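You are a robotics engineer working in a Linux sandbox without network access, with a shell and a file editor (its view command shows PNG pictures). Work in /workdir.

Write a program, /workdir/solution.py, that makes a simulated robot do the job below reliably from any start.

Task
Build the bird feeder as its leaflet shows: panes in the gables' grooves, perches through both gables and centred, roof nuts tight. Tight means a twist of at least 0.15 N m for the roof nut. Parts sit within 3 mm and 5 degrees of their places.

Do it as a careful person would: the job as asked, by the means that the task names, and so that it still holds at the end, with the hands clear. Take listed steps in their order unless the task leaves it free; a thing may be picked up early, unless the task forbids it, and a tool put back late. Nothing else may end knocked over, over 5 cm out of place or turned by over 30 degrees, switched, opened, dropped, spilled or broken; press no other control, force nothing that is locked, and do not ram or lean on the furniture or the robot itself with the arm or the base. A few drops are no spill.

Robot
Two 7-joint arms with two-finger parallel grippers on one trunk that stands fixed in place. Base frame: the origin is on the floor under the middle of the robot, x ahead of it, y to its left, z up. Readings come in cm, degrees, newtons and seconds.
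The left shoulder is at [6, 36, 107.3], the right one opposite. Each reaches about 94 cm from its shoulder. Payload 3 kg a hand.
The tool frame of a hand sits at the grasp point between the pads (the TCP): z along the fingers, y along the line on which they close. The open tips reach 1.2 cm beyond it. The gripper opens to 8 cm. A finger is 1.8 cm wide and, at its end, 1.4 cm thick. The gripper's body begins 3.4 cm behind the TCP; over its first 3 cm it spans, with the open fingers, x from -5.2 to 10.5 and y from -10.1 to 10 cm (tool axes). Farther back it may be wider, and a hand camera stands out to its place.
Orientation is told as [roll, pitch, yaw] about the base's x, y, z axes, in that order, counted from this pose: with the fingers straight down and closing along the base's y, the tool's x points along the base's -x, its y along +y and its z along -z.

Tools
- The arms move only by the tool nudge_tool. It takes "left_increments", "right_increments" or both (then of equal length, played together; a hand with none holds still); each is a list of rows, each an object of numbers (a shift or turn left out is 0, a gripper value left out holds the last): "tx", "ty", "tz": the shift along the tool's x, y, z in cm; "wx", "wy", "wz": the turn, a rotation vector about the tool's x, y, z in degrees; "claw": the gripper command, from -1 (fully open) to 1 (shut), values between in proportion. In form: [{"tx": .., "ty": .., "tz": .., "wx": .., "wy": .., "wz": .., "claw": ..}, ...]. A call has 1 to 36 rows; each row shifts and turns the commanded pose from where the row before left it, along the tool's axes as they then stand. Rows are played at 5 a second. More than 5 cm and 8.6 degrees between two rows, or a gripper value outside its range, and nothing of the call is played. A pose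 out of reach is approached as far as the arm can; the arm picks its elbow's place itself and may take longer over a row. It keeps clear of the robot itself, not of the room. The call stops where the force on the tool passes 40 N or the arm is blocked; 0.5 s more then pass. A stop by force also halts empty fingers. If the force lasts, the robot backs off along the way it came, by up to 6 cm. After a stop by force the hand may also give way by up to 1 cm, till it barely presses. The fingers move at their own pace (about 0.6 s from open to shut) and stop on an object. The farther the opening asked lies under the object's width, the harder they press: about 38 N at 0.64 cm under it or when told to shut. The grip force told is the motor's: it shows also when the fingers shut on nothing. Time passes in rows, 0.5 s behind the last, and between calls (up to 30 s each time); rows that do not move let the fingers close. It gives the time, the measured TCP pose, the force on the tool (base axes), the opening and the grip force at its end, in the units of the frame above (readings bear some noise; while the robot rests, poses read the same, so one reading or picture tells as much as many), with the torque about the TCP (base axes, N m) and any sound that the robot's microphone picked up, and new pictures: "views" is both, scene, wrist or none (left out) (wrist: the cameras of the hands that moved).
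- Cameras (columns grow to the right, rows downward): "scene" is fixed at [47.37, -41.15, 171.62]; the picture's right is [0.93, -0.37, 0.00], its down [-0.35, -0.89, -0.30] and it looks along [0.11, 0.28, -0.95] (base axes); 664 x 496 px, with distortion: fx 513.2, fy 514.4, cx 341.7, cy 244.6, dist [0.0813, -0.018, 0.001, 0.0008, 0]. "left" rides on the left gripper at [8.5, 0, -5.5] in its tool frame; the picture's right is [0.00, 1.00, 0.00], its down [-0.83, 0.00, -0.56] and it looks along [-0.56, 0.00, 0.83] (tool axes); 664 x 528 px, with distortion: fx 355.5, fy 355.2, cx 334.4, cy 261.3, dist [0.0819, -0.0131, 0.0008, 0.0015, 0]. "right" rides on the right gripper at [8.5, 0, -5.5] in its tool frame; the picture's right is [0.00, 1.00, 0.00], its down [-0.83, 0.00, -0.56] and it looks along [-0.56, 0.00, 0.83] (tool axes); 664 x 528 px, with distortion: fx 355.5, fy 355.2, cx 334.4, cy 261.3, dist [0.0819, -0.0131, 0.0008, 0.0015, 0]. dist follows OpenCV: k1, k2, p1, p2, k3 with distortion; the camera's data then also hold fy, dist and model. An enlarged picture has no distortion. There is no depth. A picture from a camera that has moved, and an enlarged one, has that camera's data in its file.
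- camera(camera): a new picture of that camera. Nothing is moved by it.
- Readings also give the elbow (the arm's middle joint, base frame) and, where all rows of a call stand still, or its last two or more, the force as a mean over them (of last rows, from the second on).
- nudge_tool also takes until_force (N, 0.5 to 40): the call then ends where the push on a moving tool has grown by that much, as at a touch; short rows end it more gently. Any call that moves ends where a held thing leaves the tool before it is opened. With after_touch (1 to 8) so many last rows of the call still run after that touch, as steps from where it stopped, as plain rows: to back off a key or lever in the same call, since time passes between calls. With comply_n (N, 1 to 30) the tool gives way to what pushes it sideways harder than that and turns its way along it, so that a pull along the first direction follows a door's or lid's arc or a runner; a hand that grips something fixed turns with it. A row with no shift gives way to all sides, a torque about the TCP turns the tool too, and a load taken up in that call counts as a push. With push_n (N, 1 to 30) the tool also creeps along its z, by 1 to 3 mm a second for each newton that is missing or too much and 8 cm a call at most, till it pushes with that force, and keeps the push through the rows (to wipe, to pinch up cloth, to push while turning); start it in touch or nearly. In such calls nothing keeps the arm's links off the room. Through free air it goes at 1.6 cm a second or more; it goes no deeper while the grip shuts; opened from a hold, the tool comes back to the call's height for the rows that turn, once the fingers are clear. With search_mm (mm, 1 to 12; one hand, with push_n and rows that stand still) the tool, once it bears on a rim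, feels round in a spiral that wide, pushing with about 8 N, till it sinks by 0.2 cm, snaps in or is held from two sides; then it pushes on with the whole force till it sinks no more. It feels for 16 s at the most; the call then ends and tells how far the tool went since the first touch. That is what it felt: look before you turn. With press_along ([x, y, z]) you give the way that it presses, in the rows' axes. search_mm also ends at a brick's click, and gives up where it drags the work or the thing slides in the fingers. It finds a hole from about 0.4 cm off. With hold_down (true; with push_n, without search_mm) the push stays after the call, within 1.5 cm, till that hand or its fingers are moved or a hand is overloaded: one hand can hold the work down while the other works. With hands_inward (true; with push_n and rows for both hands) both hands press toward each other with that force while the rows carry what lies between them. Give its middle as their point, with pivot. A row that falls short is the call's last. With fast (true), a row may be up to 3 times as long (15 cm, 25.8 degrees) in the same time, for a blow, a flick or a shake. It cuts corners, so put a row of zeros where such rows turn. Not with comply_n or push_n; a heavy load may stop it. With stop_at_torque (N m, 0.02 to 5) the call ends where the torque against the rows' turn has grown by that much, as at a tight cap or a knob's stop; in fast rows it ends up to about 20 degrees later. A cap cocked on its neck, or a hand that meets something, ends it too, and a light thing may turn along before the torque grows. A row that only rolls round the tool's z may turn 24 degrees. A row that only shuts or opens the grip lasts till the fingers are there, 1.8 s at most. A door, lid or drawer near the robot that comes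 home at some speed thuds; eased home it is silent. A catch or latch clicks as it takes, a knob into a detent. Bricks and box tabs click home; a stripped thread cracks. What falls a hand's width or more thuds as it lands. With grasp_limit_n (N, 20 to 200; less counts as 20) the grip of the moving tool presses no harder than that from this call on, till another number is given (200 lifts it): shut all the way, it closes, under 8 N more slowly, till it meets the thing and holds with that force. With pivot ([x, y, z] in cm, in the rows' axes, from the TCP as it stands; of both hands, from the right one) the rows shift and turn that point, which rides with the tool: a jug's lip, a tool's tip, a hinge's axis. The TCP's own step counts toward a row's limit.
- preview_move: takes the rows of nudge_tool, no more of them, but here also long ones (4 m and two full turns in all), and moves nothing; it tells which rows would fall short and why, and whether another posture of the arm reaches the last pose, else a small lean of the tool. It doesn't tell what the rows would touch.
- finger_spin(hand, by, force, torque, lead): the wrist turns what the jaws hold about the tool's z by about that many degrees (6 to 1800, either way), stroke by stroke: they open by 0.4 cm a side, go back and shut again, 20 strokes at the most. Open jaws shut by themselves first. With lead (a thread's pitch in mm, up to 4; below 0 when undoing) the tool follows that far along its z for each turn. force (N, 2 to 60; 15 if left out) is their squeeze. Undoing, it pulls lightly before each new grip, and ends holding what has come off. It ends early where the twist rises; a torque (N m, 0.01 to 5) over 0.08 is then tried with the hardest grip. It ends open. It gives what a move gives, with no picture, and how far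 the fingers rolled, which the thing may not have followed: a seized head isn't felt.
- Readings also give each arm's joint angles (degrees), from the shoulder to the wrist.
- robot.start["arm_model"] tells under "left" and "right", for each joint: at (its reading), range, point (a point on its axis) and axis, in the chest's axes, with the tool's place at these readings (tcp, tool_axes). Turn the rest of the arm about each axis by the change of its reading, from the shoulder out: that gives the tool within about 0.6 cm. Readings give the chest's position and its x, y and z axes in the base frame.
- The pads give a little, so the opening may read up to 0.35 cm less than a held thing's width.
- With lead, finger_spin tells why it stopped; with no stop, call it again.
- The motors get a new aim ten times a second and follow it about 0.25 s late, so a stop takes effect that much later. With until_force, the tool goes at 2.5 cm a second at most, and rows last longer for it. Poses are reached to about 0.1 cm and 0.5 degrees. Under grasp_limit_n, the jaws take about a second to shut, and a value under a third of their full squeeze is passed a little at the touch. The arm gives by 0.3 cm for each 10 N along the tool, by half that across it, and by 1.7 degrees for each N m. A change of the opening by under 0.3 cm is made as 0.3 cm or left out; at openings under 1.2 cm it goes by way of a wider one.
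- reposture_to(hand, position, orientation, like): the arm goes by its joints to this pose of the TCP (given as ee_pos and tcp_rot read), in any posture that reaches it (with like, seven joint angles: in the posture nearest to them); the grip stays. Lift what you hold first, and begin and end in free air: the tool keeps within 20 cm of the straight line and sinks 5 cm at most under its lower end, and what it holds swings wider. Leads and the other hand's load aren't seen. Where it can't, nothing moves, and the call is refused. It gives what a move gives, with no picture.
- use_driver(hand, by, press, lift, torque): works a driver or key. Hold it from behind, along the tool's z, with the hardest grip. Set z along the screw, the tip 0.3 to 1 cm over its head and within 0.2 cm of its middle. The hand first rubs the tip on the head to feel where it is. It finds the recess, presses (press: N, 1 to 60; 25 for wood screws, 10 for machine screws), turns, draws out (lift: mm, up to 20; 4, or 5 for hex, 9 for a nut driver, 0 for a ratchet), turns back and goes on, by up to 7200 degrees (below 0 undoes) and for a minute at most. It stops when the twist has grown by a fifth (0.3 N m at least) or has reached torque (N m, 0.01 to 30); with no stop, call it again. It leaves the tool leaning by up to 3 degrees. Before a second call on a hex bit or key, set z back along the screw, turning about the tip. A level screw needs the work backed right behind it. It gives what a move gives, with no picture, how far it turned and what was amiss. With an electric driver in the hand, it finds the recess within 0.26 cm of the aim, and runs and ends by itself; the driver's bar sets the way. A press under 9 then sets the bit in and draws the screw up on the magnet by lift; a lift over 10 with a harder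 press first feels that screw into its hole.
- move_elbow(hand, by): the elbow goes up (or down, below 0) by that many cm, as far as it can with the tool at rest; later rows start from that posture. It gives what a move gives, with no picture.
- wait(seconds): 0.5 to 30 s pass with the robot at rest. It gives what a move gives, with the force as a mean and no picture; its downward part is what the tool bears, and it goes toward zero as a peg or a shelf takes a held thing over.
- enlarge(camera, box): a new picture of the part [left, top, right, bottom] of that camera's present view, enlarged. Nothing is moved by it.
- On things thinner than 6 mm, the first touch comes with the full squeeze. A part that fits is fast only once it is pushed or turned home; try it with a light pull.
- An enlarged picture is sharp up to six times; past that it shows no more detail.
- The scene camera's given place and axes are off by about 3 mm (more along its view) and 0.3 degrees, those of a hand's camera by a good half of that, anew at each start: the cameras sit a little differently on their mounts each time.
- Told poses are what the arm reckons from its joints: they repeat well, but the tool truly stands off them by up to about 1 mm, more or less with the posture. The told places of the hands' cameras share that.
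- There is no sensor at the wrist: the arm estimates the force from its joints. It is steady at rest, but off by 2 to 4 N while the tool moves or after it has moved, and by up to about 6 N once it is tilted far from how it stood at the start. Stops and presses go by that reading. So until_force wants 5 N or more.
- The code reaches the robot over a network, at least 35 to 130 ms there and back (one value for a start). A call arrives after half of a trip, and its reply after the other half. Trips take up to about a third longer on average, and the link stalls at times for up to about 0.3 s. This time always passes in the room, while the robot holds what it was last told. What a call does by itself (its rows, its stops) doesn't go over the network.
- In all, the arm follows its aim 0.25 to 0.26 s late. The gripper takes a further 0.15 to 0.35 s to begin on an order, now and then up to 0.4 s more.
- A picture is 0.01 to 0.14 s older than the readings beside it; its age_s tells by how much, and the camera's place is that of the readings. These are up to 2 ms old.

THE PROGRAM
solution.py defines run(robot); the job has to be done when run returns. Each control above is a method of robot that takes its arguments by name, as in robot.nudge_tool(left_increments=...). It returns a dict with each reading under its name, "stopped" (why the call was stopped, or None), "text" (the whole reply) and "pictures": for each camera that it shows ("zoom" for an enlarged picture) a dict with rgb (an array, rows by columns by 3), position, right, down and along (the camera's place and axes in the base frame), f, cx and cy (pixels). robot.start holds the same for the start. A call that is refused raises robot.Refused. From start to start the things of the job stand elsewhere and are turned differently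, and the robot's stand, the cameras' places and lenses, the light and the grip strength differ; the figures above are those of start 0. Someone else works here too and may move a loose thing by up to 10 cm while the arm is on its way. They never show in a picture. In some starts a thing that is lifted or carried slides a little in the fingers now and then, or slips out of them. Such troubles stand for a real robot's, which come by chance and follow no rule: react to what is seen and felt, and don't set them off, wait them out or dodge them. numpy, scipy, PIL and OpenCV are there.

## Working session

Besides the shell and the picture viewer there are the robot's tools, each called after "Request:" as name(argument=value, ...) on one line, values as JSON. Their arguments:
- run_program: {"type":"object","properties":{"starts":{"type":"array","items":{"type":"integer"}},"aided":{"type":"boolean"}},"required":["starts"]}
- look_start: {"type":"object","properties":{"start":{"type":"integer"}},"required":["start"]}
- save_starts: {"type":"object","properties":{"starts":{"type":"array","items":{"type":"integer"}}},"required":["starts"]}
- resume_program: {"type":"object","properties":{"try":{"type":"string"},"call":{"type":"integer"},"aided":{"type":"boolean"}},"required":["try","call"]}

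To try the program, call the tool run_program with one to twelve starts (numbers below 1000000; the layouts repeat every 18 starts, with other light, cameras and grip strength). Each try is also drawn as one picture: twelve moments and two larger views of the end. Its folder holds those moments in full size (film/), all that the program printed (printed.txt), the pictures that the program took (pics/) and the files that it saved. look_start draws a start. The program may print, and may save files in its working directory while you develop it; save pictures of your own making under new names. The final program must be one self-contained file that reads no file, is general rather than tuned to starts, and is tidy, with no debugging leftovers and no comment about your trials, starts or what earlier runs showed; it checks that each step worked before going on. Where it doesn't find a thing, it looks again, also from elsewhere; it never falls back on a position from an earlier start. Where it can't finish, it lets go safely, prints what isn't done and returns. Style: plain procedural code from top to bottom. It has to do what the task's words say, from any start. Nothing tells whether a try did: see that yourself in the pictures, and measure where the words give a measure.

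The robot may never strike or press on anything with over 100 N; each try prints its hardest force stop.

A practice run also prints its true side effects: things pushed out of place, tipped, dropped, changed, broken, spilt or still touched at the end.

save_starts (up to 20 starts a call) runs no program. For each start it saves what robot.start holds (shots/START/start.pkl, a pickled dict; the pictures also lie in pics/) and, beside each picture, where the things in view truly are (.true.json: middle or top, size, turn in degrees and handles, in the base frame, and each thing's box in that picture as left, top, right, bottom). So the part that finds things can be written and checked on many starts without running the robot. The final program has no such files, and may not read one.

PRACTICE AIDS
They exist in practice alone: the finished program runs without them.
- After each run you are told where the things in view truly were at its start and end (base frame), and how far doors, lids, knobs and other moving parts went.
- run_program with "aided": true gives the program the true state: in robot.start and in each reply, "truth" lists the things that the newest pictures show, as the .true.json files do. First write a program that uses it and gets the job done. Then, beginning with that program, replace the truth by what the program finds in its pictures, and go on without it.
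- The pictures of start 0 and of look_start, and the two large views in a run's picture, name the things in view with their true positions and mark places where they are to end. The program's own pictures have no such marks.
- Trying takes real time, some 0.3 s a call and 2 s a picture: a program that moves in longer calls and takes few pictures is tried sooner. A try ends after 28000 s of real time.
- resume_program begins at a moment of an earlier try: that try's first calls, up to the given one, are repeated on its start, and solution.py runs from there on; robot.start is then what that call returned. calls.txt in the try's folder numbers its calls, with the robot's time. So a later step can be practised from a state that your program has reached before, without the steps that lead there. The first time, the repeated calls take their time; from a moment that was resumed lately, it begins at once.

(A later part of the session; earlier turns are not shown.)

```bash
cd /workdir && cat p/40_job.py; cat p/tail.py; cat mk.py
```

```text
# ---------------------------------------------------------------- the parts, their grips and their seats

TRIES = 5
TIGHT = 0.15            # N m
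PITCH, STROKE = 0.1, 110
BAR_TOP = 15.6
THREAD_START, THREAD_LENGTH = 0.36, 1.35    # below a rod's tip: where a nut takes, and where the shank begins
ON_TABLE = (0.4, 0.4, 0.06, 0.1, 0.1, 2.5)
IN_HAND = (0.3, 0.04, 0.3, 0.3, 3, 0.3)


def grips(places, leans=(0,), flips=(0,)):
    """Tool poses in a part's frame from (x, z, cost) and leans about the closing line, each with its cost."""
    return [(frame(turn=(0, 0, flip)) @ frame((x, 0, z), (0, lean, 0)) @ DOWN, cost + abs(lean) / 5)
            for x, z, cost in places for lean in leans for flip in flips]


def seats(places, yaws=(0, 180)):
    return [[frame(place, (0, 0, yaw)) for yaw in yaws] for place in places]


# width, opening: of the jaws on the part and on their way to it
# entry: how far before its seat a part first meets the feeder; short: how far before it the hand lets go
PARTS = {
    'floor': {'width': 0.6, 'opening': 3.0,
              'grips': [(frame((ROD_X, 0, 14.3), (0, 0, yaw)) @ frame(turn=(0, lean, 0)) @ DOWN, abs(lean) / 2 + (yaw % 180 == 0))
                        for yaw in (90, 270, 0, 180) for lean in (0, -15, 15)]},
    'ramp': {'width': 3.4, 'opening': 4.8, 'entry': ROD_TOP - 2, 'short': 6.8,
             'grips': grips([(-1.45, 1.4, 0), (-1.45, 1.65, 1)]), 'seats': seats([(0, 0, 2)])},
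    'fence': {'width': 0.6, 'opening': 2.2, 'entry': 1.2, 'short': 0,
              'grips': grips([(0, 3.8, 0), (0, 2.8, -1)]), 'seats': seats([(0, 4.6, 0.8), (0, -4.6, 0.8)])},
    'gable': {'width': 1.2, 'opening': 3.0, 'entry': 1.1, 'short': 0,
              'grips': grips([(-3.9, 9.2, 0)], (0, -10, -20, -30), (0, 180)) + grips([(3.9, 9.2, 1)], (0, 10, 20, 30, 40), (0, 180)),
              'seats': seats([(6.8, 0, 0.9)], (90,)) + seats([(-6.8, 0, 0.9)], (-90,))},
    'pane': {'width': 0.3, 'opening': 2.0, 'entry': 7.6, 'short': 0,
             'grips': grips([(0, 6.4, 0)], (0, -10, 10, 20)), 'seats': seats([(0, 2.6, 4.38), (0, -2.6, 4.38)])},
    'perch': {'width': 0.9, 'opening': 2.4, 'entry': 16.9, 'short': 2.6, 'sinks': 0.08, 'grips': grips([(8.3, 0, 0)]),
              'seats': [[frame((0, 6.4 * s, 3.78), (-roll * s, 0, 0)) @ HALF_TURN for roll in (0, 8, 16)] for s in (1, -1)]},
    'roof': {'width': 1.8, 'opening': 3.4, 'entry': 3.8, 'short': 0, 'grips': grips([(0, 5.3, 0)]), 'seats': seats([(0, 0, 9.6)])},
    'bar': {'width': 1.6, 'opening': 3.2, 'entry': ROD_TOP - 14.8, 'short': 0,
            'grips': grips([(0, 1.38, 0)]), 'seats': seats([(0, 0, 14.8)])},
    'nut': {'width': 2.2, 'opening': 3.8, 'entry': 0, 'short': 0, 'sinks': ROD_TOP - BAR_TOP,
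            'grips': grips([(0, 1.9, 0)]), 'seats': seats([(ROD_X, 0, ROD_TOP), (-ROD_X, 0, ROD_TOP)], (STROKE / 2,))},
}
STEPS = ['ramp', 'fence 1', 'fence 2', 'gable 1', 'gable 2', 'pane 1', 'pane 2', 'perch 1', 'perch 2', 'roof', 'bar',
         'nut 1', 'nut 2']
SMALL = ['bar', 'nut 1', 'nut 2']


def part_of(name):
    return PARTS[kind_of(name)]


def feeder():
    return ['floor'] + list(SEATED)


def finished_feeder(site):
    """The poses of all parts of a feeder that stands at this site."""
    places = {f'{kind} {i}': seat[0] for kind, part in PARTS.items() for i, seat in enumerate(part.get('seats', ()), 7)}
    return {'floor 7': site, **{name: site @ seat for name, seat in places.items()}}


# ---------------------------------------------------------------- finding

def groups():
    """What is to be seen on the table: each group maps names to poses in the frame of its first member."""
    rack = {name: frame((x, 0, 0.68 if 'gable' in name else 0.6), (0, 0, 90)) for name, x in RACK_SLOTS.items()}
    rest = {'perch 1': frame((0, 2.1, 1.61)), 'perch 2': frame((0, -2.1, 1.61))}
    stored = [{holder: frame(), **{name: place for name, place in places.items() if name not in TAKEN}}
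              for holder, places in (('rack', rack), ('rest', rest))]
    away = list(SEATED) + [name for name, _ in HELD.values()] + [name for group in stored for name in group]
    single = [{name: frame()} for name in sorted(STEPS, key=lambda name: name != 'roof') if name not in away]
    return stored + [{'floor': frame(), **SEATED}] * ('floor' not in away) + single


def overview(places):
    """Pictures of the table from high above, one for each (hand, x, y)."""
    pictures = []
    for hand, x, y in places:
        if abs(reading(OTHER[hand], 'ee_pos')[1] - y) < 38:
            park(OTHER[hand])
        travel(hand, frame((x, y, 114), (0, 12, 0)) @ DOWN, opening=8)
        pictures.append(snapshot(hand))
        pictures[-1]['hue'] = hue_map(pictures[-1])
    return pictures


def try_pose(group, pose, pictures):
    """Fits a group near a pose; gives the share of its edges that was found and the poses of all things."""
    start = {**WORLD, **{name: pose @ place for name, place in group.items()}}
    poses, found, _ = fit(pictures, [(list(group), pose, (0.5, 0.5, 0.03, 0.05, 0.05, 3))], start)
    return np.mean(list(found.values())), poses


def still_there(group, pictures):
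    """Whether the pictures show a group where it was last seen; its poses are brought up to date."""
    last = WORLD.get(next(iter(group)))
    if last is None:
        return False
    share, poses = try_pose(group, frame((*last[:2, 3], TABLE), (0, 0, yaw_of(last))), pictures)
    if share > 0.52:
        WORLD.update(poses)
    return share > 0.52


def find(group, pictures):
    """Looks for a group all over the table and notes its poses; tells whether it was found."""
    for name in group:
        WORLD.pop(name, None)
    best, result = 0, None
    for colour, pose in likely_poses(group, pictures):
        if all(apart(pose, other)[0] > 1.5 for other in WORLD.values()):
            share, poses = try_pose(group, pose, pictures)
            if share > 0.52 and share * (0.5 + colour) > best:
                best, result = share * (0.5 + colour), poses
    WORLD.update(result or {})
    return result is not None


OVERVIEWS = [[('left', 60, 8), ('right', 60, -36)], [('right', 64, -16)], [('left', 52, -4), ('right', 66, -46)]]


def survey():
    """Checks that everything lies where it was last seen, and looks for what does not."""
    first = overview(OVERVIEWS[0])
    if 'top' not in STATE:
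        map_table(first)
    missing = [group for group in groups() if not still_there(group, first)]
    missing = [group for group in missing if not find(group, first)]
    for places in OVERVIEWS[1:]:
        if missing:
            pictures = overview(places)
            missing = [group for group in missing if not find(group, pictures)]
    if missing:
        raise Trouble('not found: ' + ', '.join(next(iter(group)) for group in missing))
    map_clutter(first)


def refine(hand, names, spread=ON_TABLE):
    """Corrects the pose of a group of things from a new picture; tells whether it is still there."""
    poses, found, _ = fit([snapshot(hand, corners_of(names), (0.02, 0.04))], [(names, WORLD[names[0]], spread)])
    if found[names[0]] > 0.5:
        WORLD.update(poses)
    return found[names[0]] > 0.5


def calibrate(hand):
    """Finds how the hand's camera sits on its mount by looking at the floor with the wrist turned four ways."""
    park(OTHER[hand])
    centre, pictures = WORLD['floor'][:3, 3], []
    bearing = posture(hand, raised(WORLD['floor'], 20) @ DOWN)[1]
    for twist, aside in ((85, 3), (-5, -3), (-95, 3), (-185, -3)):
        pose = frame(centre + (0, 0, 20.5), (0, 0, bearing + SIDE[hand] * twist)) @ frame((-2, aside, 0)) @ DOWN
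        travel(hand, within_reach(hand, pose), opening=8)
        pictures.append(dict(snapshot(hand, corners_of(['floor'])), station=hand))
    poses, found, offsets = fit(pictures, [(feeder(), WORLD['floor'], (0.5, 0.5, 0.04, 0.08, 0.08, 3))])
    if found['floor'] < 0.6:
        raise Trouble('the floor is not where it was put')
    WORLD.update(poses)
    MOUNT[hand] = offsets[hand]


# ---------------------------------------------------------------- planning

def plan(name, goals, part_grips=None, approach=(0, 0, 12), short=0):
    """The best way to take a thing to one of the goal poses, or None if there is none."""
    part = part_of(name)
    turns = {'gable': (0,), 'nut': range(0, 360, 20)}.get(kind_of(name), (0, 180))
    options = []
    for grip, cost in part_grips or part['grips']:
        starts = [(WORLD[name] @ frame(turn=(0, 0, turn)) @ frame(turn=(tilt, 0, 0)) @ grip, cost + 2 * abs(tilt))
                  for turn in turns for tilt in ((0,) if name == 'floor' else (0, -2.5, 2.5, -5, 5))]
        ends = np.array([shifted(goal, short * unit(np.array(approach))) @ grip for goal in goals])
        for hand in HANDS:
            there = strain(hand, np.array([pose for pose, _ in starts])) + [cost for _, cost in starts]
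            back = strain(hand, ends) + strain(hand, shifted(ends, approach) if approach[2] == 0 else ends)
            options += [(there[i] + back[j] + abs(starts[i][0][1, 3] - 36 * SIDE[hand]) / 40, hand, starts[i][0], ends[j], grip, j)
                        for i in np.nonzero(there < np.inf)[0] for j in np.nonzero(back < np.inf)[0]]
    options.sort(key=lambda option: option[0])
    here, elsewhere, rooms, best = obstacles(), obstacles([name]), {}, None
    for cost, hand, start, end, grip, index in options:
        if best and cost >= best['cost']:
            break
        for pose, points, offset in ((start, here, (0, 0, 12)), (end, elsewhere, approach)):
            if pose.tobytes() not in rooms:
                rooms[pose.tobytes()] = clearance(pose, part['opening'], points, offset)
            cost += 6 * max(0.7 - rooms[pose.tobytes()], 0) if rooms[pose.tobytes()] > 0.12 else np.inf
        if cost < (best['cost'] if best else np.inf):
            best = {'cost': cost, 'hand': hand, 'grip': grip, 'take': inv(WORLD[name]) @ start, 'goal': index}
    return best


def rim_distance(points):
    return lookup(STATE['rim'], ((points[..., :2] - GRID[0, 0, :2]) / CELL)[..., ::-1])


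def room_map(points):
    """For each cell of the table the distance to the nearest of the points, seen from above."""
    free = np.ones(GRID.shape[:2], np.uint8)
    cells = np.clip(np.rint((points[:, :2] - GRID[0, 0, :2]) / CELL).astype(int), 0, np.array(free.shape) - 1)
    free[tuple(cells.T)] = 0
    return cv2.distanceTransform(cv2.erode(free, np.ones((2, 2))), cv2.DIST_L2, 5) * CELL


def least(room, poses, points):
    """The least value of a map of the table under the points, for each of many poses."""
    return lookup(room, ((carry(poses, points)[..., :2] - GRID[0, 0, :2]) / CELL)[..., ::-1]).min(axis=-1)


def patch(x0, x1, y0, y1, z=0.0):
    return np.array([(x, y, z) for x in np.linspace(x0, x1, int(x1 - x0) + 2) for y in np.linspace(y0, y1, int(y1 - y0) + 2)])


def choose_site():
    """Where to build: pointing at the robot, so that the perches go in from the front, and in both arms' reach."""
    cells = GRID[::2, ::2][STATE['rim'][::2, ::2] > 8]
    sites = np.concatenate([frame(cells, (0, 0, yaw)) for yaw in (0, -8, 8, -16, 16)])
    sites = sites[least(STATE['rim'], sites, patch(-8.5, 8.5, -5.7, 5.7)) > 1.2]
    fixed = room_map(obstacles(['floor', 'ramp'] + SMALL))
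    room = np.minimum(least(fixed, sites, patch(-9.5, 9.5, -7.5, 7.5)), least(fixed, sites, patch(-28, -9, -8, 8)) + 2)
    cost = np.where(room > 0.7, np.maximum(4 - room, 0) ** 2, np.inf) + np.abs(np.degrees(sites[:, 1, 0])) / 6
    for hand in HANDS:
        for place in ((6.8, 3.9 * SIDE[hand], 10), (0, -4.6 * SIDE[hand], 5), (4.4, 0, 18)):
            cost += np.maximum(posture(hand, sites @ frame(place) @ DOWN)[0] - 67.5, 0) ** 2
    for name in SMALL + ['ramp']:
        blocks = least(room_map(carry(WORLD[name], shape_of(name)['cloud'])), sites, patch(-8.5, 8.5, -5.7, 5.7)) < 1.2
        cost += blocks * (6 if name == 'ramp' else 1)
    if not np.isfinite(cost).any():
        raise Trouble('there is no room to build')
    return sites[np.argmin(cost)]


def fit_for_later(name, pose, site):
    """Whether a small part that lies at this pose is out of the way and can be taken once the feeder stands."""
    local = carry(inv(site) @ pose, shape_of(name)['cloud'])
    if np.any((np.abs(local[:, 1]) < 9) & (local[:, 0] < 11) & ((local[:, 0] > -11) | (local[:, 2] > 2.2))):
        return False
    later = {other: place for other, place in WORLD.items() if other in SMALL + ['rack', 'rest'] and other != name}
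    points = obstacles(poses={**later, **finished_feeder(site)})
    takes = [pose @ frame(turn=(0, 0, turn)) @ part_of(name)['grips'][0][0] for turn in range(0, 360, 180 if name == 'bar' else 30)]
    return any(min(strain(hand, take) for hand in HANDS) < 4 and clearance(take, part_of(name)['opening'], points) > 0.9
               for take in takes)


def free_spots(name, site):
    """Free places for a small part outside the floor's site, the roomiest near by first."""
    cells = GRID[::2, ::2][STATE['rim'][::2, ::2] > 1.5]
    yaws = (0,) if kind_of(name) == 'nut' else (0, 45, 90, 135)
    spots = np.concatenate([frame(cells, (0, 0, yaw)) for yaw in yaws])
    size = np.abs(shape_of(name)['corners']).max(axis=0)
    points = np.vstack([obstacles([name]), carry(site, patch(-9.5, 9.5, -7.5, 7.5))])
    room = np.minimum(least(room_map(points), spots, patch(-size[0], size[0], -size[1], size[1])),
                      least(STATE['rim'], spots, patch(-size[0], size[0], -size[1], size[1])))
    cost = np.maximum(3.5 - room, 0) ** 2 + np.linalg.norm(spots[:, :3, 3] - site[:3, 3], axis=1) / 12
    return spots[[i for i in np.argsort(cost) if room[i] > 1.0]]


# ---------------------------------------------------------------- taking and putting down

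def holding(hand):
    return abs(reading(hand, 'finger_gap') - part_of(HELD[hand][0])['width']) < (0.25 if HELD[hand][0][:4] != 'pane' else 0.17)


def take(name, choice):
    """Looks at the thing from close above, grips it and lifts it a little."""
    hand, part = choice['hand'], part_of(name)
    park(OTHER[hand])
    travel(hand, within_reach(hand, raised(WORLD[name] @ choice['take'], 7)), opening=part['opening'])
    if not refine(hand, feeder() if name == 'floor' else [name]):
        raise Trouble(f'the {kind_of(name)} is not where it was')
    goal = WORLD[name] @ choice['take']
    if glide(hand, raised(goal, 2.4)) or play(hand, list(frame(np.outer(np.linspace(2.2, 0, 9), (0, 0, 1))) @ goal), until_force=9):
        glide(hand, raised(goal, 7))
        raise Trouble(f'the hand met something on its way to the {kind_of(name)}')
    settle(hand, goal, tolerance=0.08)
    set_opening(hand, 0)
    HELD[hand] = name, inv(choice['grip'])
    if not holding(hand):
        raise Trouble(f'the {kind_of(name)} is not in the hand')
    TAKEN.add(name)
    glide(hand, within_reach(hand, raised(tool(hand), 3)), 0.6)
    if not holding(hand):
        raise Trouble(f'the {kind_of(name)} slipped out of the hand')
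< truncated lines 286-354 >
...in ('perch', 'roof'):
        pictures.append(side_view(OTHER[hand], [name] + feeder(), second=True))
    poses, found, _ = fit(pictures, [([name], tool(hand), IN_HAND), (feeder(), WORLD['floor'], ON_TABLE)])
    if min(found[name], found['floor']) < 0.45:
        raise Trouble(f'the {kind_of(name)} and the feeder are not where they should be')
    WORLD.update(poses)
    HELD[hand] = name, inv(tool(hand)) @ poses[name]


def way_out(name):
    """The direction in which a part leaves its seat."""
    return -WORLD['floor'][:3, 0] if kind_of(name) == 'perch' else np.array([0, 0, 1.0])


def before_seat(hand, seat, distance):
    """The tool's pose that holds its part at this distance before the seat."""
    name, grip = HELD[hand]
    return shifted(WORLD['floor'] @ seat, distance * way_out(name)) @ inv(grip)


def line_up(hand, seat):
    name = HELD[hand][0]
    hover = part_of(name)['entry'] + 0.7
    travel(hand, before_seat(hand, seat, hover + 0.5))
    for _ in range(3):
        measure(hand)
        distance, angle = apart(tool(hand), before_seat(hand, seat, hover + 0.5))
        if distance < 0.3 and angle < 1.5:
            break
        settle(hand, before_seat(hand, seat, hover + 0.5), 0.4 * way_out(name))
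    settle(hand, before_seat(hand, seat, hover - 0.3), 0.4 * way_out(name))


def slide_home(hand, seat):
    """Slides the part in until it bears; gives the distance that is left."""
    name = HELD[hand][0]
    entry, short = part_of(name)['entry'], part_of(name)['short']
    step = entry - THREAD_LENGTH if kind_of(name) in ('ramp', 'roof', 'bar') else np.inf
    left, end, poses = entry + 0.4, short or -0.25, []
    while left > end:
        circle = np.zeros(3)
        if abs(left - step) < 0.16:     # small circles ease the holes over the step below the rods' threads
            left, angle = left - 0.006, 0.7 * len(poses)
            circle = (0.09 + 0.03 * np.sin(angle / 2.5)) * np.array([np.cos(angle), np.sin(angle), 0])
        else:
            left -= 0.14 if left > entry - 1.4 or left < end + 0.9 else 0.45
        poses.append(shifted(before_seat(hand, seat, max(left, end)), circle))
    play(hand, poses, until_force=8)
    return (tool(hand)[:3, 3] - before_seat(hand, seat, short)[:3, 3]) @ way_out(name)


def off_seat(name, seat):
    """How far a part lies off its seat, in the seat's axes, as both hands' cameras see it from the sides."""
    WORLD[name] = WORLD['floor'] @ seat
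    pictures = [side_view(hand, [name] + feeder()) for hand in sorted(HANDS, key=lambda h: reading(h, 'ee_pos')[2])]
    poses, found, _ = fit(pictures, [([name], WORLD[name], (0.3, 0.1, 0.3, 1, 1, 0.5)), (feeder(), WORLD['floor'], ON_TABLE)])
    if min(found[name], found['floor']) < 0.4:
        raise Trouble(f'the {kind_of(name)} is not seen in its seat')
    WORLD.update(poses)
    return inv(poses['floor'] @ seat) @ poses[name]


def centre_perch(hand, seat, behind):
    """Pushes the end of a perch that lies in both gables with the shut fingertips."""
    push = WORLD['floor'] @ seat @ frame((10.54, 0, 0.54), (0, 8, 0)) @ DOWN
    glide(hand, shifted(tool(hand), 2.8 * way_out('perch')), 0.8)
    glide(hand, shifted(push, (behind + 0.6) * way_out('perch')), 0.8)
    set_opening(hand, 0)
    play(hand, [shifted(push, d * way_out('perch')) for d in np.linspace(behind + 0.4, 0, 16)] + [push], until_force=9)
    glide(hand, shifted(push, 3 * way_out('perch')), 0.8)


def roll(hand, angle, sink=0.0, **options):
    """Turns the hand about its fingers, clockwise as seen from above; tells whether it was stopped."""
    count = int(abs(angle) / (8 if sink else 22)) + 1
    rows = [{'wz': float(angle / count), 'tz': sink / count}] * count
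    return bool(call('nudge_tool', **{f'{hand}_increments': rows}, **options)['stopped'])


def grip_anew(hand, pose):
    """Opens the fingers a little, turns back to the pose and shuts them on the nut again."""
    set_opening(hand, 3.0)
    roll(hand, wrap(lean_and_yaw(tool(hand))[1] - lean_and_yaw(pose)[1]))
    play(hand, [pose] * 2)
    set_opening(hand, 0)


def screw_on(hand, seat):
    """Runs the nut down its thread in strokes that keep the fingers off the hanger's loop, and tightens it."""
    play(hand, [before_seat(hand, seat, -depth) for depth in np.arange(0.28, 0.56, 0.04)], until_force=5)
    top, home = (before_seat(hand, seat, -depth) for depth in (THREAD_START, ROD_TOP - BAR_TOP))
    top, home = (frame(pose[:3, 3], (0, 0, lean_and_yaw(pose)[1])) @ DOWN for pose in (top, home))
    for stroke in range(1, 17):
        roll(hand, STROKE, stop_at_torque=0.45)
        grip_anew(hand, raised(top, -PITCH * stroke * STROKE / 360))
    tighten(hand, home)


def tighten(hand, pose):
    """Turns until trial twists keep meeting more than the tight torque; pressing down keeps the feeder from turning."""
    tight = 0
    for _ in range(32):
        tight = tight + 1 if roll(hand, 10, 0.01, stop_at_torque=TIGHT + 0.02) else max(tight - 2, 0)
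        play(hand, [raised(tool(hand), -0.2)])
        roll(hand, 60, 0.25, stop_at_torque=0.45)
        if tight == 4:
            return
        grip_anew(hand, pose)
    raise Trouble('the nut does not get tight')


def fetch(name):
    """Takes a part with a grip that suits one of its free seats, and notes that seat."""
    part = part_of(name)
    free = [seat for variants in part['seats'] for seat in variants
            if all(apart(seat, other)[0] > 2 or kind_of(taken) != kind_of(name) for taken, other in SEATED.items())]
    choice = plan(name, [WORLD['floor'] @ seat for seat in free], approach=way_out(name) * max(part['entry'], 12), short=part['short'])
    if not choice:
        raise Trouble(f'the {kind_of(name)} cannot be reached')
    STATE['hand'], STATE['seat'] = choice['hand'], free[choice['goal']]
    take(name, choice)


def insert(name):
    """Brings the held part into its seat and lets go of it."""
    part, hand, seat = part_of(name), STATE['hand'], STATE['seat']
    park(OTHER[hand]) if abs(reading(OTHER[hand], 'ee_pos')[1] - WORLD['floor'][1, 3]) < 25 else None
    for _ in range(4):
        line_up(hand, seat)
        if slide_home(hand, seat) < 0.17:
            break
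        glide(hand, before_seat(hand, seat, part['entry'] + 1.2), 0.8)
    else:
        raise Trouble(f'the {kind_of(name)} does not go in')
    if kind_of(name) == 'nut':
        screw_on(hand, seat)
    let_go(hand, part['opening'])
    SEATED[name] = raised(seat, -part.get('sinks', 0))
    WORLD[name] = WORLD['floor'] @ SEATED[name]
    if kind_of(name) == 'perch':
        centre_perch(hand, SEATED[name], part['short'])
    else:
        glide(hand, within_reach(hand, raised(tool(hand), max(TABLE + 21 - reading(hand, 'ee_pos')[2], 4))), 1.5)


def install(name):
    if name not in SEATED:
        if not HELD:
            if 'ramp' in SEATED:
                for small in SMALL:
                    if small not in SEATED and small != name and not fit_for_later(small, WORLD[small], WORLD['floor']):
                        move_aside(small, WORLD['floor'], True)
            fetch(name)
        insert(name)
    off_seat(name, SEATED[name])
    WORLD[name] = WORLD['floor'] @ SEATED[name]


def recover():
    """Opens a hand that has lost its part, and lifts both hands clear."""
    for hand in HANDS:
        if hand in HELD and not holding(hand):
            del HELD[hand]
        if hand not in HELD and reading(hand, 'finger_gap') < 7:
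            set_opening(hand, min(reading(hand, 'finger_gap') + 1.2, 8))


def do(step, *arguments):
    """Does a step after a look over the table; after trouble it looks again and tries once more."""
    for tries_left in range(TRIES - 1, -1, -1):
        try:
            survey()
            return step(*arguments)
        except (Trouble, STATE['robot'].Refused) as trouble:
            print(f'{trouble}' + '; trying again' * bool(tries_left))
            recover()
    raise Trouble('giving up')


def calibrate_both():
    for hand in HANDS:
        calibrate(hand)


def assemble(steps):
    for name in steps:
        do(install, name)
    for hand in HANDS:
        park(hand)


def run(robot):
    STATE.update(robot=robot, reading=dict(robot.start))
    STATE['clutter'] = np.array([(x, y, 91) for x in range(46, 92, 2) for y in range(-70, 30, 2)])
    do(set_up_floor)
    do(calibrate_both)
    assemble(STEPS)


# ======== development only ========
import sys as _sys, pickle as _pk, time as _time, traceback as _tb
np.set_printoptions(precision=2, suppress=True, linewidth=220)
_N = {'fit': 0, 'call': 0}
_BRIEF = []
import builtins as _bi
def print(*a, **k):
    line = ' '.join(map(str, a))
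    if any(w in line for w in ('!', 'FIND', 'EXC', 'trying', 'giving', 'tight', 'cpu', 'not done', 'Not done')) and len(line) < 600: _bi.print(line[:200])
    with open('log.txt', 'a') as f: f.write(line + '\n')
def _t(): return f"[{STATE['reading']['t']:.0f}s c{_N['call']}]"
def _p(T): return f"{T[:3,3]} {rotation_of(T)}"
def _wrap(name, after=None, before=None):
    f = globals()[name]
    def g(*a, **k):
        c = before(*a, **k) if before else None
        r = f(*a, **k)
        if after: after(r, c, *a, **k)
        return r
    globals()[name] = g
def _overlay(pic, names, poses, sways):
    im = np.zeros((528, 664, 3), np.uint8); h, w = pic['rgb'].shape[:2]; im[:h, :w] = pic['rgb'][:528, :664, ::-1]
    v = dict(pic, pose=pic['pose'] @ sways[pic['station']])
    for n in names:
        m = match_edges(v, n, poses, .08)
        if m:
            for u, ok in zip(project(v, m['edges'], inv(v['pose']) @ poses[n])[0], m['hit']):
                cv2.circle(im, (int(round(u[0])), int(round(u[1]))), 1, (0, 255, 0) if ok else (0, 0, 255), -1)
    return im
def _fit_after(r, c, pictures, bodies, start=None, reaches=None):
    poses, found, sways = r; st = WORLD if start is None else start
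    if start is not None and 'hue' in pictures[0] and _N.get('quiet', 1): return
    _N['fit'] += 1
    print(_t(), f"  fit{_N['fit']}", ' | '.join(f"{b[0][0]} q{found[b[0][0]]:.2f} d{_p(inv(b[1]) @ poses[b[0][0]] @ inv(st[b[0][0]]) @ b[1])}" for b in bodies),
          'sway', *[f"{np.linalg.norm(s[:3,3]):.2f}/{np.linalg.norm(rotation_of(s)):.2f}" for s in sways.values()])
    cv2.imwrite(f"fit{_N['fit']:03d}.jpg", np.hstack([_overlay(p, [n for b in bodies for n in b[0]], poses, sways) for p in pictures]))
    _pk.dump(([{k: v for k, v in p.items() if k not in ('smooth', 'hue')} for p in pictures], bodies, dict(st)), open(f"fit{_N['fit']:03d}.pkl", 'wb'))
def _call_after(r, c, control, **k):
    _N['call'] += 1
    if 'truth' in r: _N['truth'] = r['truth']
    heard = [l for l in r['text'].split('\n') if 'heard' in l or 'short' in l or 'slip' in l]
    if k.get('stop_at_torque') and not heard:
        h = 'left' if 'left_increments' in k else 'right'
        _N['spin'] = _N.get('spin', '') + (('T' if r['stopped'] else '.') if k['stop_at_torque'] < 0.3 else ('S' if r['stopped'] else '-'))
    elif (r.get('stopped') and not k.get('until_force')) or heard: print(_t(), '  !', str(r.get('stopped'))[:62], [h[-90:] for h in heard] or '', *[(reading(h, 'ee_pos'), reading(h, 'finger_gap'), HELD.get(h, '-')[0]) for h in HANDS if f'{h}_increments' in k])
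def _mark(label):
    def b(*a, **k):
        print(_t(), label, *[x for x in a if isinstance(x, str)])
    return b
def _checkpoint(step, *a):
    if not a: return
    print(_t(), '==', *a)
    _pk.dump(dict(STATE={k: v for k, v in STATE.items() if k not in ('robot', 'reading')}, MOUNT=MOUNT, WORLD=WORLD, SEATED=SEATED, HELD=HELD, TAKEN=TAKEN, call=_N['call'], step=a[0]), open(f"state_{a[0].replace(' ','')}.pkl", 'wb'))
_wrap('fit', _fit_after); _wrap('call', _call_after)
def _find_after(r, c, g, pics):
    n = next(iter(g))
    if c is not None or not r or _N['call'] > 12:
        print(_t(), 'FIND', n, None if c is None else c[:2, 3], '->', (WORLD[n][:2, 3], round(yaw_of(WORLD[n]))) if r else None)
        _pk.dump(([{k: v for k, v in p.items() if k not in ('smooth', 'hue')} for p in pics], g, dict(WORLD), c, {k: v for k, v in STATE.items() if k not in ('robot', 'reading')}), open(f"find{_N['call']}_{n.replace(' ', '')}.pkl", 'wb'))
_wrap('find', _find_after, lambda g, p: WORLD.get(next(iter(g))))
def _still_after(r, c, g, *a):
    if 'top' in STATE: _N.setdefault('shares', {}).setdefault(kind_of(next(iter(g))), []).append(round(float(r[0]), 2))
_wrap('try_pose', _still_after)
_wrap('choose_site', lambda r, c: print(_t(), 'site', _p(r)))
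_wrap('calibrate', lambda r, c, h: print(_t(), 'mount', h, _p(MOUNT[h])))
_wrap('take', lambda r, c, n, ch: print(_t(), '  took', n, 'gap', reading(ch['hand'], 'finger_gap'), reading(ch['hand'], 'grasp_force')),
      lambda n, ch: print(_t(), 'take', n, ch['hand'], f"cost {ch['cost']:.1f}", 'grip', ch['grip'][:3, 3], 'lean/yaw', *[np.round(x) for x in lean_and_yaw(WORLD[n] @ ch['take'])], 'stretch/q7', np.round(posture(ch['hand'], WORLD[n] @ ch['take']), 1)[[0, 2]]))
_wrap('put_down', lambda r, c, h, p: print(_t(), '  put', _p(p)))
_wrap('slide_home', lambda r, c, h, s: print(_t(), f'  slid: left {r:.2f}', 'F', reading(h, 'force'), 'off', (inv(WORLD['floor'] @ s) @ WORLD[HELD[h][0]])[:3, 3], 'q7', reading(h, 'joint angles')[6], f"pred {posture(h, tool(h))[2]:.0f}"))
_wrap('off_seat', lambda r, c, n, s: print(_t(), '  seat', n, _p(r)))
_wrap('do', None, _checkpoint)
_wrap('tighten', lambda r, c, h, p: print(_t(), '  tight', _N.pop('spin'), reading(h, 'ee_pos')))
_run = run
def run(robot):
    t0 = _time.process_time()
    try:
        _run(robot) if not _RESUME else _resume(robot)
    except Exception:
        print('EXC', [f'{f.name}:{f.lineno}' for f in _tb.extract_tb(_sys.exc_info()[2]) if f.name != 'g'], repr(_sys.exc_info()[1]))
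    print('shares', _N.get('shares'))
    print('cpu', round(_time.process_time() - t0), 'end', _t())
def _resume(robot):
    d = _pk.loads(_RESUME)
    STATE.update(d['STATE'], robot=robot, reading=dict(d['start'], **robot.start)); _N['call'] = d['call']
    robot.start.setdefault('pictures', {}).update(d['start']['pictures'])
    for k in ('MOUNT', 'WORLD', 'SEATED', 'HELD', 'TAKEN'): globals()[k].update(d[k])
    assemble(STEPS[STEPS.index(d['step']):])
_RESUME = None
import sys,glob,pickle
core=''.join(open(f).read() for f in sorted(glob.glob('/workdir/p/[0-9]*.py')))
open('/workdir/core.py','w').write(core)
out=core
if 'final' not in sys.argv:
    out+=open('/workdir/p/tail.py').read()
    for a in sys.argv[1:]:
        if a.endswith('.pkl'):
            d=pickle.load(open(a,'rb'));st=pickle.load(open('/workdir/shots/0/start.pkl','rb'))
            for p in st['pictures'].values(): p['rgb']=p['rgb'][...,:0]
            d['start']={k:st[k] for k in ('pictures','chest position')};out+=f'_RESUME = {pickle.dumps(d)!r}\n';print('resume at call',d['call'],d['step'])
        elif a.endswith('.py'): out+=open(a).read()
open('/workdir/solution.py','w').write(out)
compile(out,'s','exec');print(len(core.split('\n')),'lines')
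```

```bash
cd /workdir && sed -n 280,360p p/40_job.py; ls; ls runs; cat off.py t1.py; cat xs.py
```

```text
    if not holding(hand):
        raise Trouble(f'the {kind_of(name)} is not in the hand')
    TAKEN.add(name)
    glide(hand, within_reach(hand, raised(tool(hand), 3)), 0.6)
    if not holding(hand):
        raise Trouble(f'the {kind_of(name)} slipped out of the hand')


def let_go(hand, opening):
    set_opening(hand, opening)
    HELD.pop(hand, None)


def put_down(hand, pose):
    """Sets what the hand holds down on the table and withdraws."""
    name, grip = HELD[hand]
    goal = pose @ inv(grip)
    travel(hand, raised(goal, 2))
    play(hand, list(frame(np.outer(np.arange(1.8, -0.15, -0.15), (0, 0, 1))) @ goal), until_force=7)
    let_go(hand, part_of(name)['opening'])
    WORLD[name] = pose
    glide(hand, within_reach(hand, raised(goal, 7)))
    if not refine(hand, [name]):
        raise Trouble(f'the {kind_of(name)} is not where it was put')


def move_aside(name, site, for_good):
    """Puts a small part where it is not in the way; for good means: until its own step."""
    leaning = part_of(name)['grips'] + grips([(0, 1.9, 1)], (-15, 15)) * (kind_of(name) == 'nut')
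    spots = free_spots(name, site)
    for lasting in (True, False)[name == 'ramp':2 - for_good]:
        tried = []
        for spot in spots:
            if len(tried) < 150 and all(max(apart(spot, other)) > 1.9 for other in tried):
                tried.append(spot)
                goals = [spot @ frame(turn=(0, 0, turn)) for turn in range(0, 360, 45 if kind_of(name) == 'nut' else 180)]
                choice = (not lasting or fit_for_later(name, spot, site)) and plan(name, goals, leaning)
                if choice:
                    take(name, choice)
                    return put_down(choice['hand'], goals[choice['goal']])
    raise Trouble(f'there is no place for the {kind_of(name)}')


def set_up_floor():
    """Clears the building site and stands the floor on it."""
    site = choose_site()
    for name in SMALL + ['ramp']:
        if least(room_map(carry(WORLD[name], shape_of(name)['cloud'])), site, patch(-8.5, 8.5, -5.7, 5.7)) < 1.2:
            move_aside(name, site, False)
    choice = plan('floor', [site, site @ HALF_TURN])
    if not choice:
        raise Trouble('the floor is out of reach')
    take('floor', choice)
    put_down(choice['hand'], site @ HALF_TURN if choice['goal'] else site)
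    if WORLD['floor'][0, 0] < 0:
        WORLD['floor'] = WORLD['floor'] @ HALF_TURN


# ---------------------------------------------------------------- assembling

def side_view(hand, names, second=False):
    """A picture of the things by a hand that stands off to its own side of the feeder."""
    points = corners_of(names)
    bearing, elevation = (120, 55) if second else (95, 30)
    pose = viewpoint((points.min(axis=0) + points.max(axis=0)) / 2, SIDE[hand] * bearing, elevation, 48 if second else 42)
    if apart(tool(hand), pose)[0] > 4:
        travel(hand, pose, opening=8)
    return snapshot(hand, points)


def measure(hand):
    """Measures the held part and the feeder against each other."""
    name = HELD[hand][0]
    pictures = [snapshot(hand, corners_of([name] + feeder()), (0.02, 0.04)), side_view(OTHER[hand], [name] + feeder())]
    if kind_of(name) in ('perch', 'roof'):
        pictures.append(side_view(OTHER[hand], [name] + feeder(), second=True))
    poses, found, _ = fit(pictures, [([name], tool(hand), IN_HAND), (feeder(), WORLD['floor'], ON_TABLE)])
    if min(found[name], found['floor']) < 0.45:
        raise Trouble(f'the {kind_of(name)} and the feeder are not where they should be')
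    WORLD.update(poses)
    HELD[hand] = name, inv(tool(hand)) @ poses[name]
core.py
geo.py
geo2.py
lay.py
meas.py
mk.py
mont.py
off.py
p
pics
runs
shots
shots.py
solution.py
src
start0
t1.py
t2.py
t3.py
t4.py
t_find.py
x1.py
x2.py
x3.py
x4.py
xh.py
xs.py
002_start4
003_start1
004_start1
005_start1
006_start1
007_start1
008_start18
008_start19
008_start20
008_start21
008_start22
008_start23
008_start24
008_start25
008_start26
009_start18
010_start19
011_start19
012_start19
013_start19
014_start19
015_start19
016_start19
017_start19
018_start19
019_start37
020_start37
021_start38
021_start39
021_start41
021_start42
# offline helper: load a state checkpoint into core
import pickle, numpy as np, importlib, core
from core import *
np.set_printoptions(precision=2, suppress=True, linewidth=200)
def load(path):
    d=pickle.load(open(path,'rb')); st=pickle.load(open('/workdir/shots/0/start.pkl','rb'))
    STATE.clear();STATE.update(d['STATE'],reading=st)
    for k in ('MOUNT','WORLD','SEATED','HELD','TAKEN'):
        getattr(core,k).clear(); getattr(core,k).update(d.get(k,{}))
    return d
def load_fit(path):
    pics,bodies,start=pickle.load(open(path,'rb'))
    for p in pics: p['smooth']=cv2.GaussianBlur(p['rgb'].astype(np.float32),(0,0),0.9)
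    return pics,bodies,start
from off import *
import sys
load(sys.argv[1])
name=sys.argv[2];part=part_of(name)
def who(p,ap,leave=()):
    r={n:round(float(clearance(p,part['opening'],carry(WORLD[n],shape_of(n)['cloud']),ap)),2) for n in WORLD if n not in leave}
    r['clutter']=round(float(clearance(p,part['opening'],STATE['clutter'],ap)),2)
    return {k:v for k,v in r.items() if v<0.8}
for grip,c in part['grips']:
  print('grip',grip[:3,3],lean_and_yaw(grip))
  for turn in ((0,) if 'gable' in name else (0,180)):
    p=WORLD[name]@frame(turn=(0,0,turn))@grip
    print('  take',turn,[np.round(posture(h,p),0)[[0,2]] for h in HANDS],who(p,(0,0,12)))
  for v in part['seats']:
   for s in v:
    e=shifted(WORLD['floor']@s,part['short']*way_out(name))@grip
    print('  end',[np.round(posture(h,e),0)[[0,2]] for h in HANDS],who(e,way_out(name)*max(12,part['entry']),[name]))

_survey = survey
def survey():
    try: _survey()
    except Trouble as e:
        print('!', e)
        for n in str(e).split(': ')[1].split(', '):
            if n not in STEPS: raise
            _GONE.append(n)
_GONE = []
_groups = groups
def groups(): return [g for g in _groups() if next(iter(g)) not in _GONE]
_install = install
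def install(n):
    if any(k in _GONE for k in SMALL): SMALL[:] = [k for k in SMALL if k not in _GONE]
    if n in _GONE or (n[:4] in ('pane', 'perc', 'roof', 'bar', 'nut ') and any(g[:4] in ('gabl', 'roof') for g in _GONE)) or (n[:3] == 'nut' and 'bar' in _GONE): return
    _install(n)
TRIES = 3
```

View /workdir/start0/pics/000_scene.png

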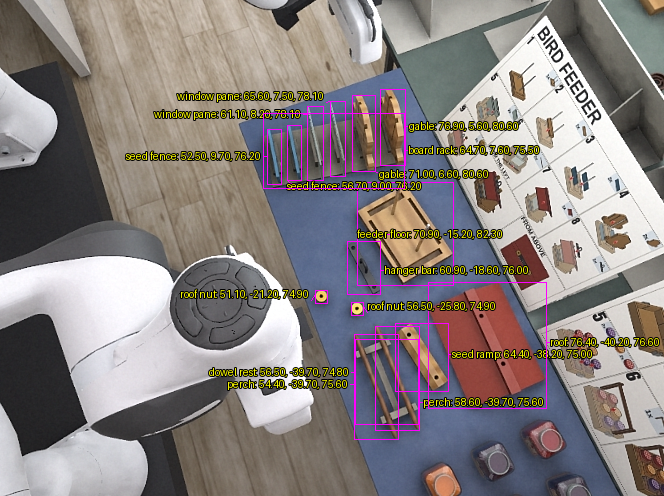

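```bash
cd /workdir && python mk.py >/dev/null && ls runs/021_start41 | head -80 | tr '\n' ' '; grep -n -A22 '== perch 1' runs/021_start41/log.txt | cut -c1-230 | head -70; cat lay.py
```

```text
calls.txt film film.png find583_nut2.pkl fit001.jpg fit001.pkl fit002.jpg fit002.pkl fit003.jpg fit003.pkl fit004.jpg fit004.pkl fit005.jpg fit005.pkl fit006.jpg fit006.pkl fit007.jpg fit007.pkl fit008.jpg fit008.pkl fit009.jpg fit009.pkl fit010.jpg fit010.pkl fit011.jpg fit011.pkl fit012.jpg fit012.pkl fit013.jpg fit013.pkl fit014.jpg fit014.pkl fit015.jpg fit015.pkl fit016.jpg fit016.pkl fit017.jpg fit017.pkl fit018.jpg fit018.pkl fit019.jpg fit019.pkl fit020.jpg fit020.pkl fit021.jpg fit021.pkl fit022.jpg fit022.pkl fit023.jpg fit023.pkl fit024.jpg fit024.pkl fit025.jpg fit025.pkl fit026.jpg fit026.pkl fit027.jpg fit027.pkl fit028.jpg fit028.pkl fit029.jpg fit029.pkl fit030.jpg fit030.pkl fit031.jpg fit031.pkl fit032.jpg fit032.pkl fit033.jpg fit033.pkl fit034.jpg fit034.pkl fit035.jpg fit035.pkl fit036.jpg fit036.pkl fit037.jpg fit037.pkl fit038.jpg fit038.pkl 77:[614s c247] == perch 1
78-[625s c251] take perch 1 right cost 3.4 grip [8.3 0.  0. ] lean/yaw [-0. -0. -0.] -90.0 stretch/q7 [40.7 83.6]
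79-[636s c254]   fit30 perch 1 q1.00 d[-0.01 -0.03 -0.01] [ 0.   -0.   -0.09] sway 0.00/0.00
80-[649s c261]   took perch 1 gap 0.78 30.5
81-[668s c268]   fit31 perch 1 q0.92 d[ 0.09 -0.04 -0.14] [ 0.   -0.11  0.06] | floor q0.83 d[-0.06 -0.    0.02] [ 0.08  0.01 -0.18] sway 0.01/0.01 0.04/0.07 0.09/0.04
82-[685s c273]   slid: left 0.02 F [-1.9, -0.3, -1.5] off [ 2.62 -0.09  0.07] q7 -127.9 pred -126
83-[705s c283]   fit32 perch 1 q0.69 d[-0.01  0.11 -0.01] [ 0.05  0.03 -0.05] | floor q0.70 d[ 0.01 -0.12  0.02] [-0.05 -0.04 -0.04] sway 0.04/0.06 0.12/0.14
84-[705s c283]   seat perch 1 [0. 0. 0.] [0. 0. 0.]
85-[705s c283] == perch 2
86-[715s c287] take perch 2 right cost 2.5 grip [8.3 0.  0. ] lean/yaw [-0. -0. -0.] -90.0 stretch/q7 [44.8 84.1]
87-[726s c290]   fit33 perch 2 q1.00 d[ 0.02  0.01 -0.01] [-0.   -0.   -0.07] sway 0.00/0.00
88-[739s c297]   took perch 2 gap 0.78 30.8
89-[757s c304]   fit34 perch 2 q0.96 d[ 0.07 -0.03 -0.17] [ 0.    0.   -0.04] | floor q0.82 d[0.03 0.02 0.03] [ 0.03 -0.02 -0.1 ] sway 0.01/0.00 0.05/0.06 0.06/0.03
90-[774s c309]   slid: left -0.01 F [-1.6, 0.1, 0.5] off [ 2.59 -0.11  0.02] q7 -185.4 pred -177
91-[794s c319]   fit35 perch 2 q0.57 d[-0.01  0.12  0.02] [0.08 0.01 0.12] | floor q0.69 d[-0.   -0.13 -0.  ] [-0.08 -0.02  0.12] sway 0.13/0.08 0.12/0.06
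92-[794s c319]   seat perch 2 [0. 0. 0.] [ 0.  0. -0.]
93-[794s c319] == roof
94-[804s c323] take roof right cost 0.0 grip [0.  0.  5.3] lean/yaw [-0. -0. -0.] -86.0 stretch/q7 [61.1 87.1]
95-[815s c326]   fit36 roof q1.00 d[-0.15 -0.03  0.09] [ 0.03  0.05 -0.  ] sway 0.01/0.00
96-[823s c330]   took roof gap 1.78 30.6
97-[835s c336]   fit37 roof q0.80 d[ 0.   -0.01  0.03] [ 0.05 -0.03 -0.09] | floor q0.74 d[-0.06  0.1   0.01] [ 0.    0.05 -0.17] sway 0.01/0.02 0.11/0.08 0.12/0.11
98-[856s c341]   slid: left -0.01 F [-0.6, 0.0, 1.5] off [ 0.11  0.08 -0.01] q7 13.8 pred 26
99-[866s c347]   fit38 roof q0.71 d[ 0.11 -0.06  0.01] [-0.16 -0.02  0.24] | floor q0.84 d[ 0.12 -0.08  0.01] [-0.16 -0.02  0.24] sway 0.13/0.14 0.05/0.08
import json,numpy as np,cv2,pickle
def things(s):
    out=[]
    for c in ('scene','left','right'):
        for t in json.load(open(f'/workdir/shots/{s}/pics/000_{c}.true.json'))['things']:
            if not any(o['name']==t['name'] and np.allclose(o['centre'],t['centre'],atol=.2) for o in out): out.append(t)
    return out
if __name__=='__main__':
    ims=[]
    col={'feeder floor':(80,170,220),'gable':(40,110,170),'seed fence':(220,140,60),'window pane':(160,220,160),'perch':(60,60,220),'seed ramp':(80,200,240),'roof':(60,60,170),'hanger bar':(0,0,0),'roof nut':(0,200,255),'board rack':(150,150,150),'dowel rest':(150,150,150)}
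    for s in range(18):
        im=np.full((300,480,3),255,np.uint8)
        px=lambda P:np.stack([(25-P[...,1])*5.5,(96-P[...,0])*5.5],-1)
        for x in range(50,100,10): cv2.line(im,(0,int((96-x)*5.5)),(480,int((96-x)*5.5)),(230,230,230)); cv2.putText(im,str(x),(0,int((96-x)*5.5)),0,.35,(0,0,0))
        for y in range(-60,30,10): cv2.line(im,(int((25-y)*5.5),0),(int((25-y)*5.5),300),(230,230,230)); cv2.putText(im,str(y),(int((25-y)*5.5),295),0,.35,(0,0,0))
        T=things(s)
        for t in T:
            a=np.radians(t['yaw']);R=np.array([[np.cos(a),-np.sin(a)],[np.sin(a),np.cos(a)]]);h=np.array(t['size'][:2])/2
            P=(np.array([[1,1],[1,-1],[-1,-1],[-1,1]])*h)@R.T+t['centre'][:2]
            cv2.polylines(im,[px(P).round().astype(np.int32)],True,col.get(t['name'],(255,0,255)),2)
        cv2.putText(im,f'{s} n={len(T)}',(400,20),0,.5,(0,0,0));cv2.rectangle(im,(0,0),(479,299),(0,0,0))
        ims.append(im)
    cv2.imwrite('pics/lay.png',np.vstack([np.hstack(ims[i:i+4]+[ims[0]*0]*(4-len(ims[i:i+4]))) for i in range(0,18,4)]))
```

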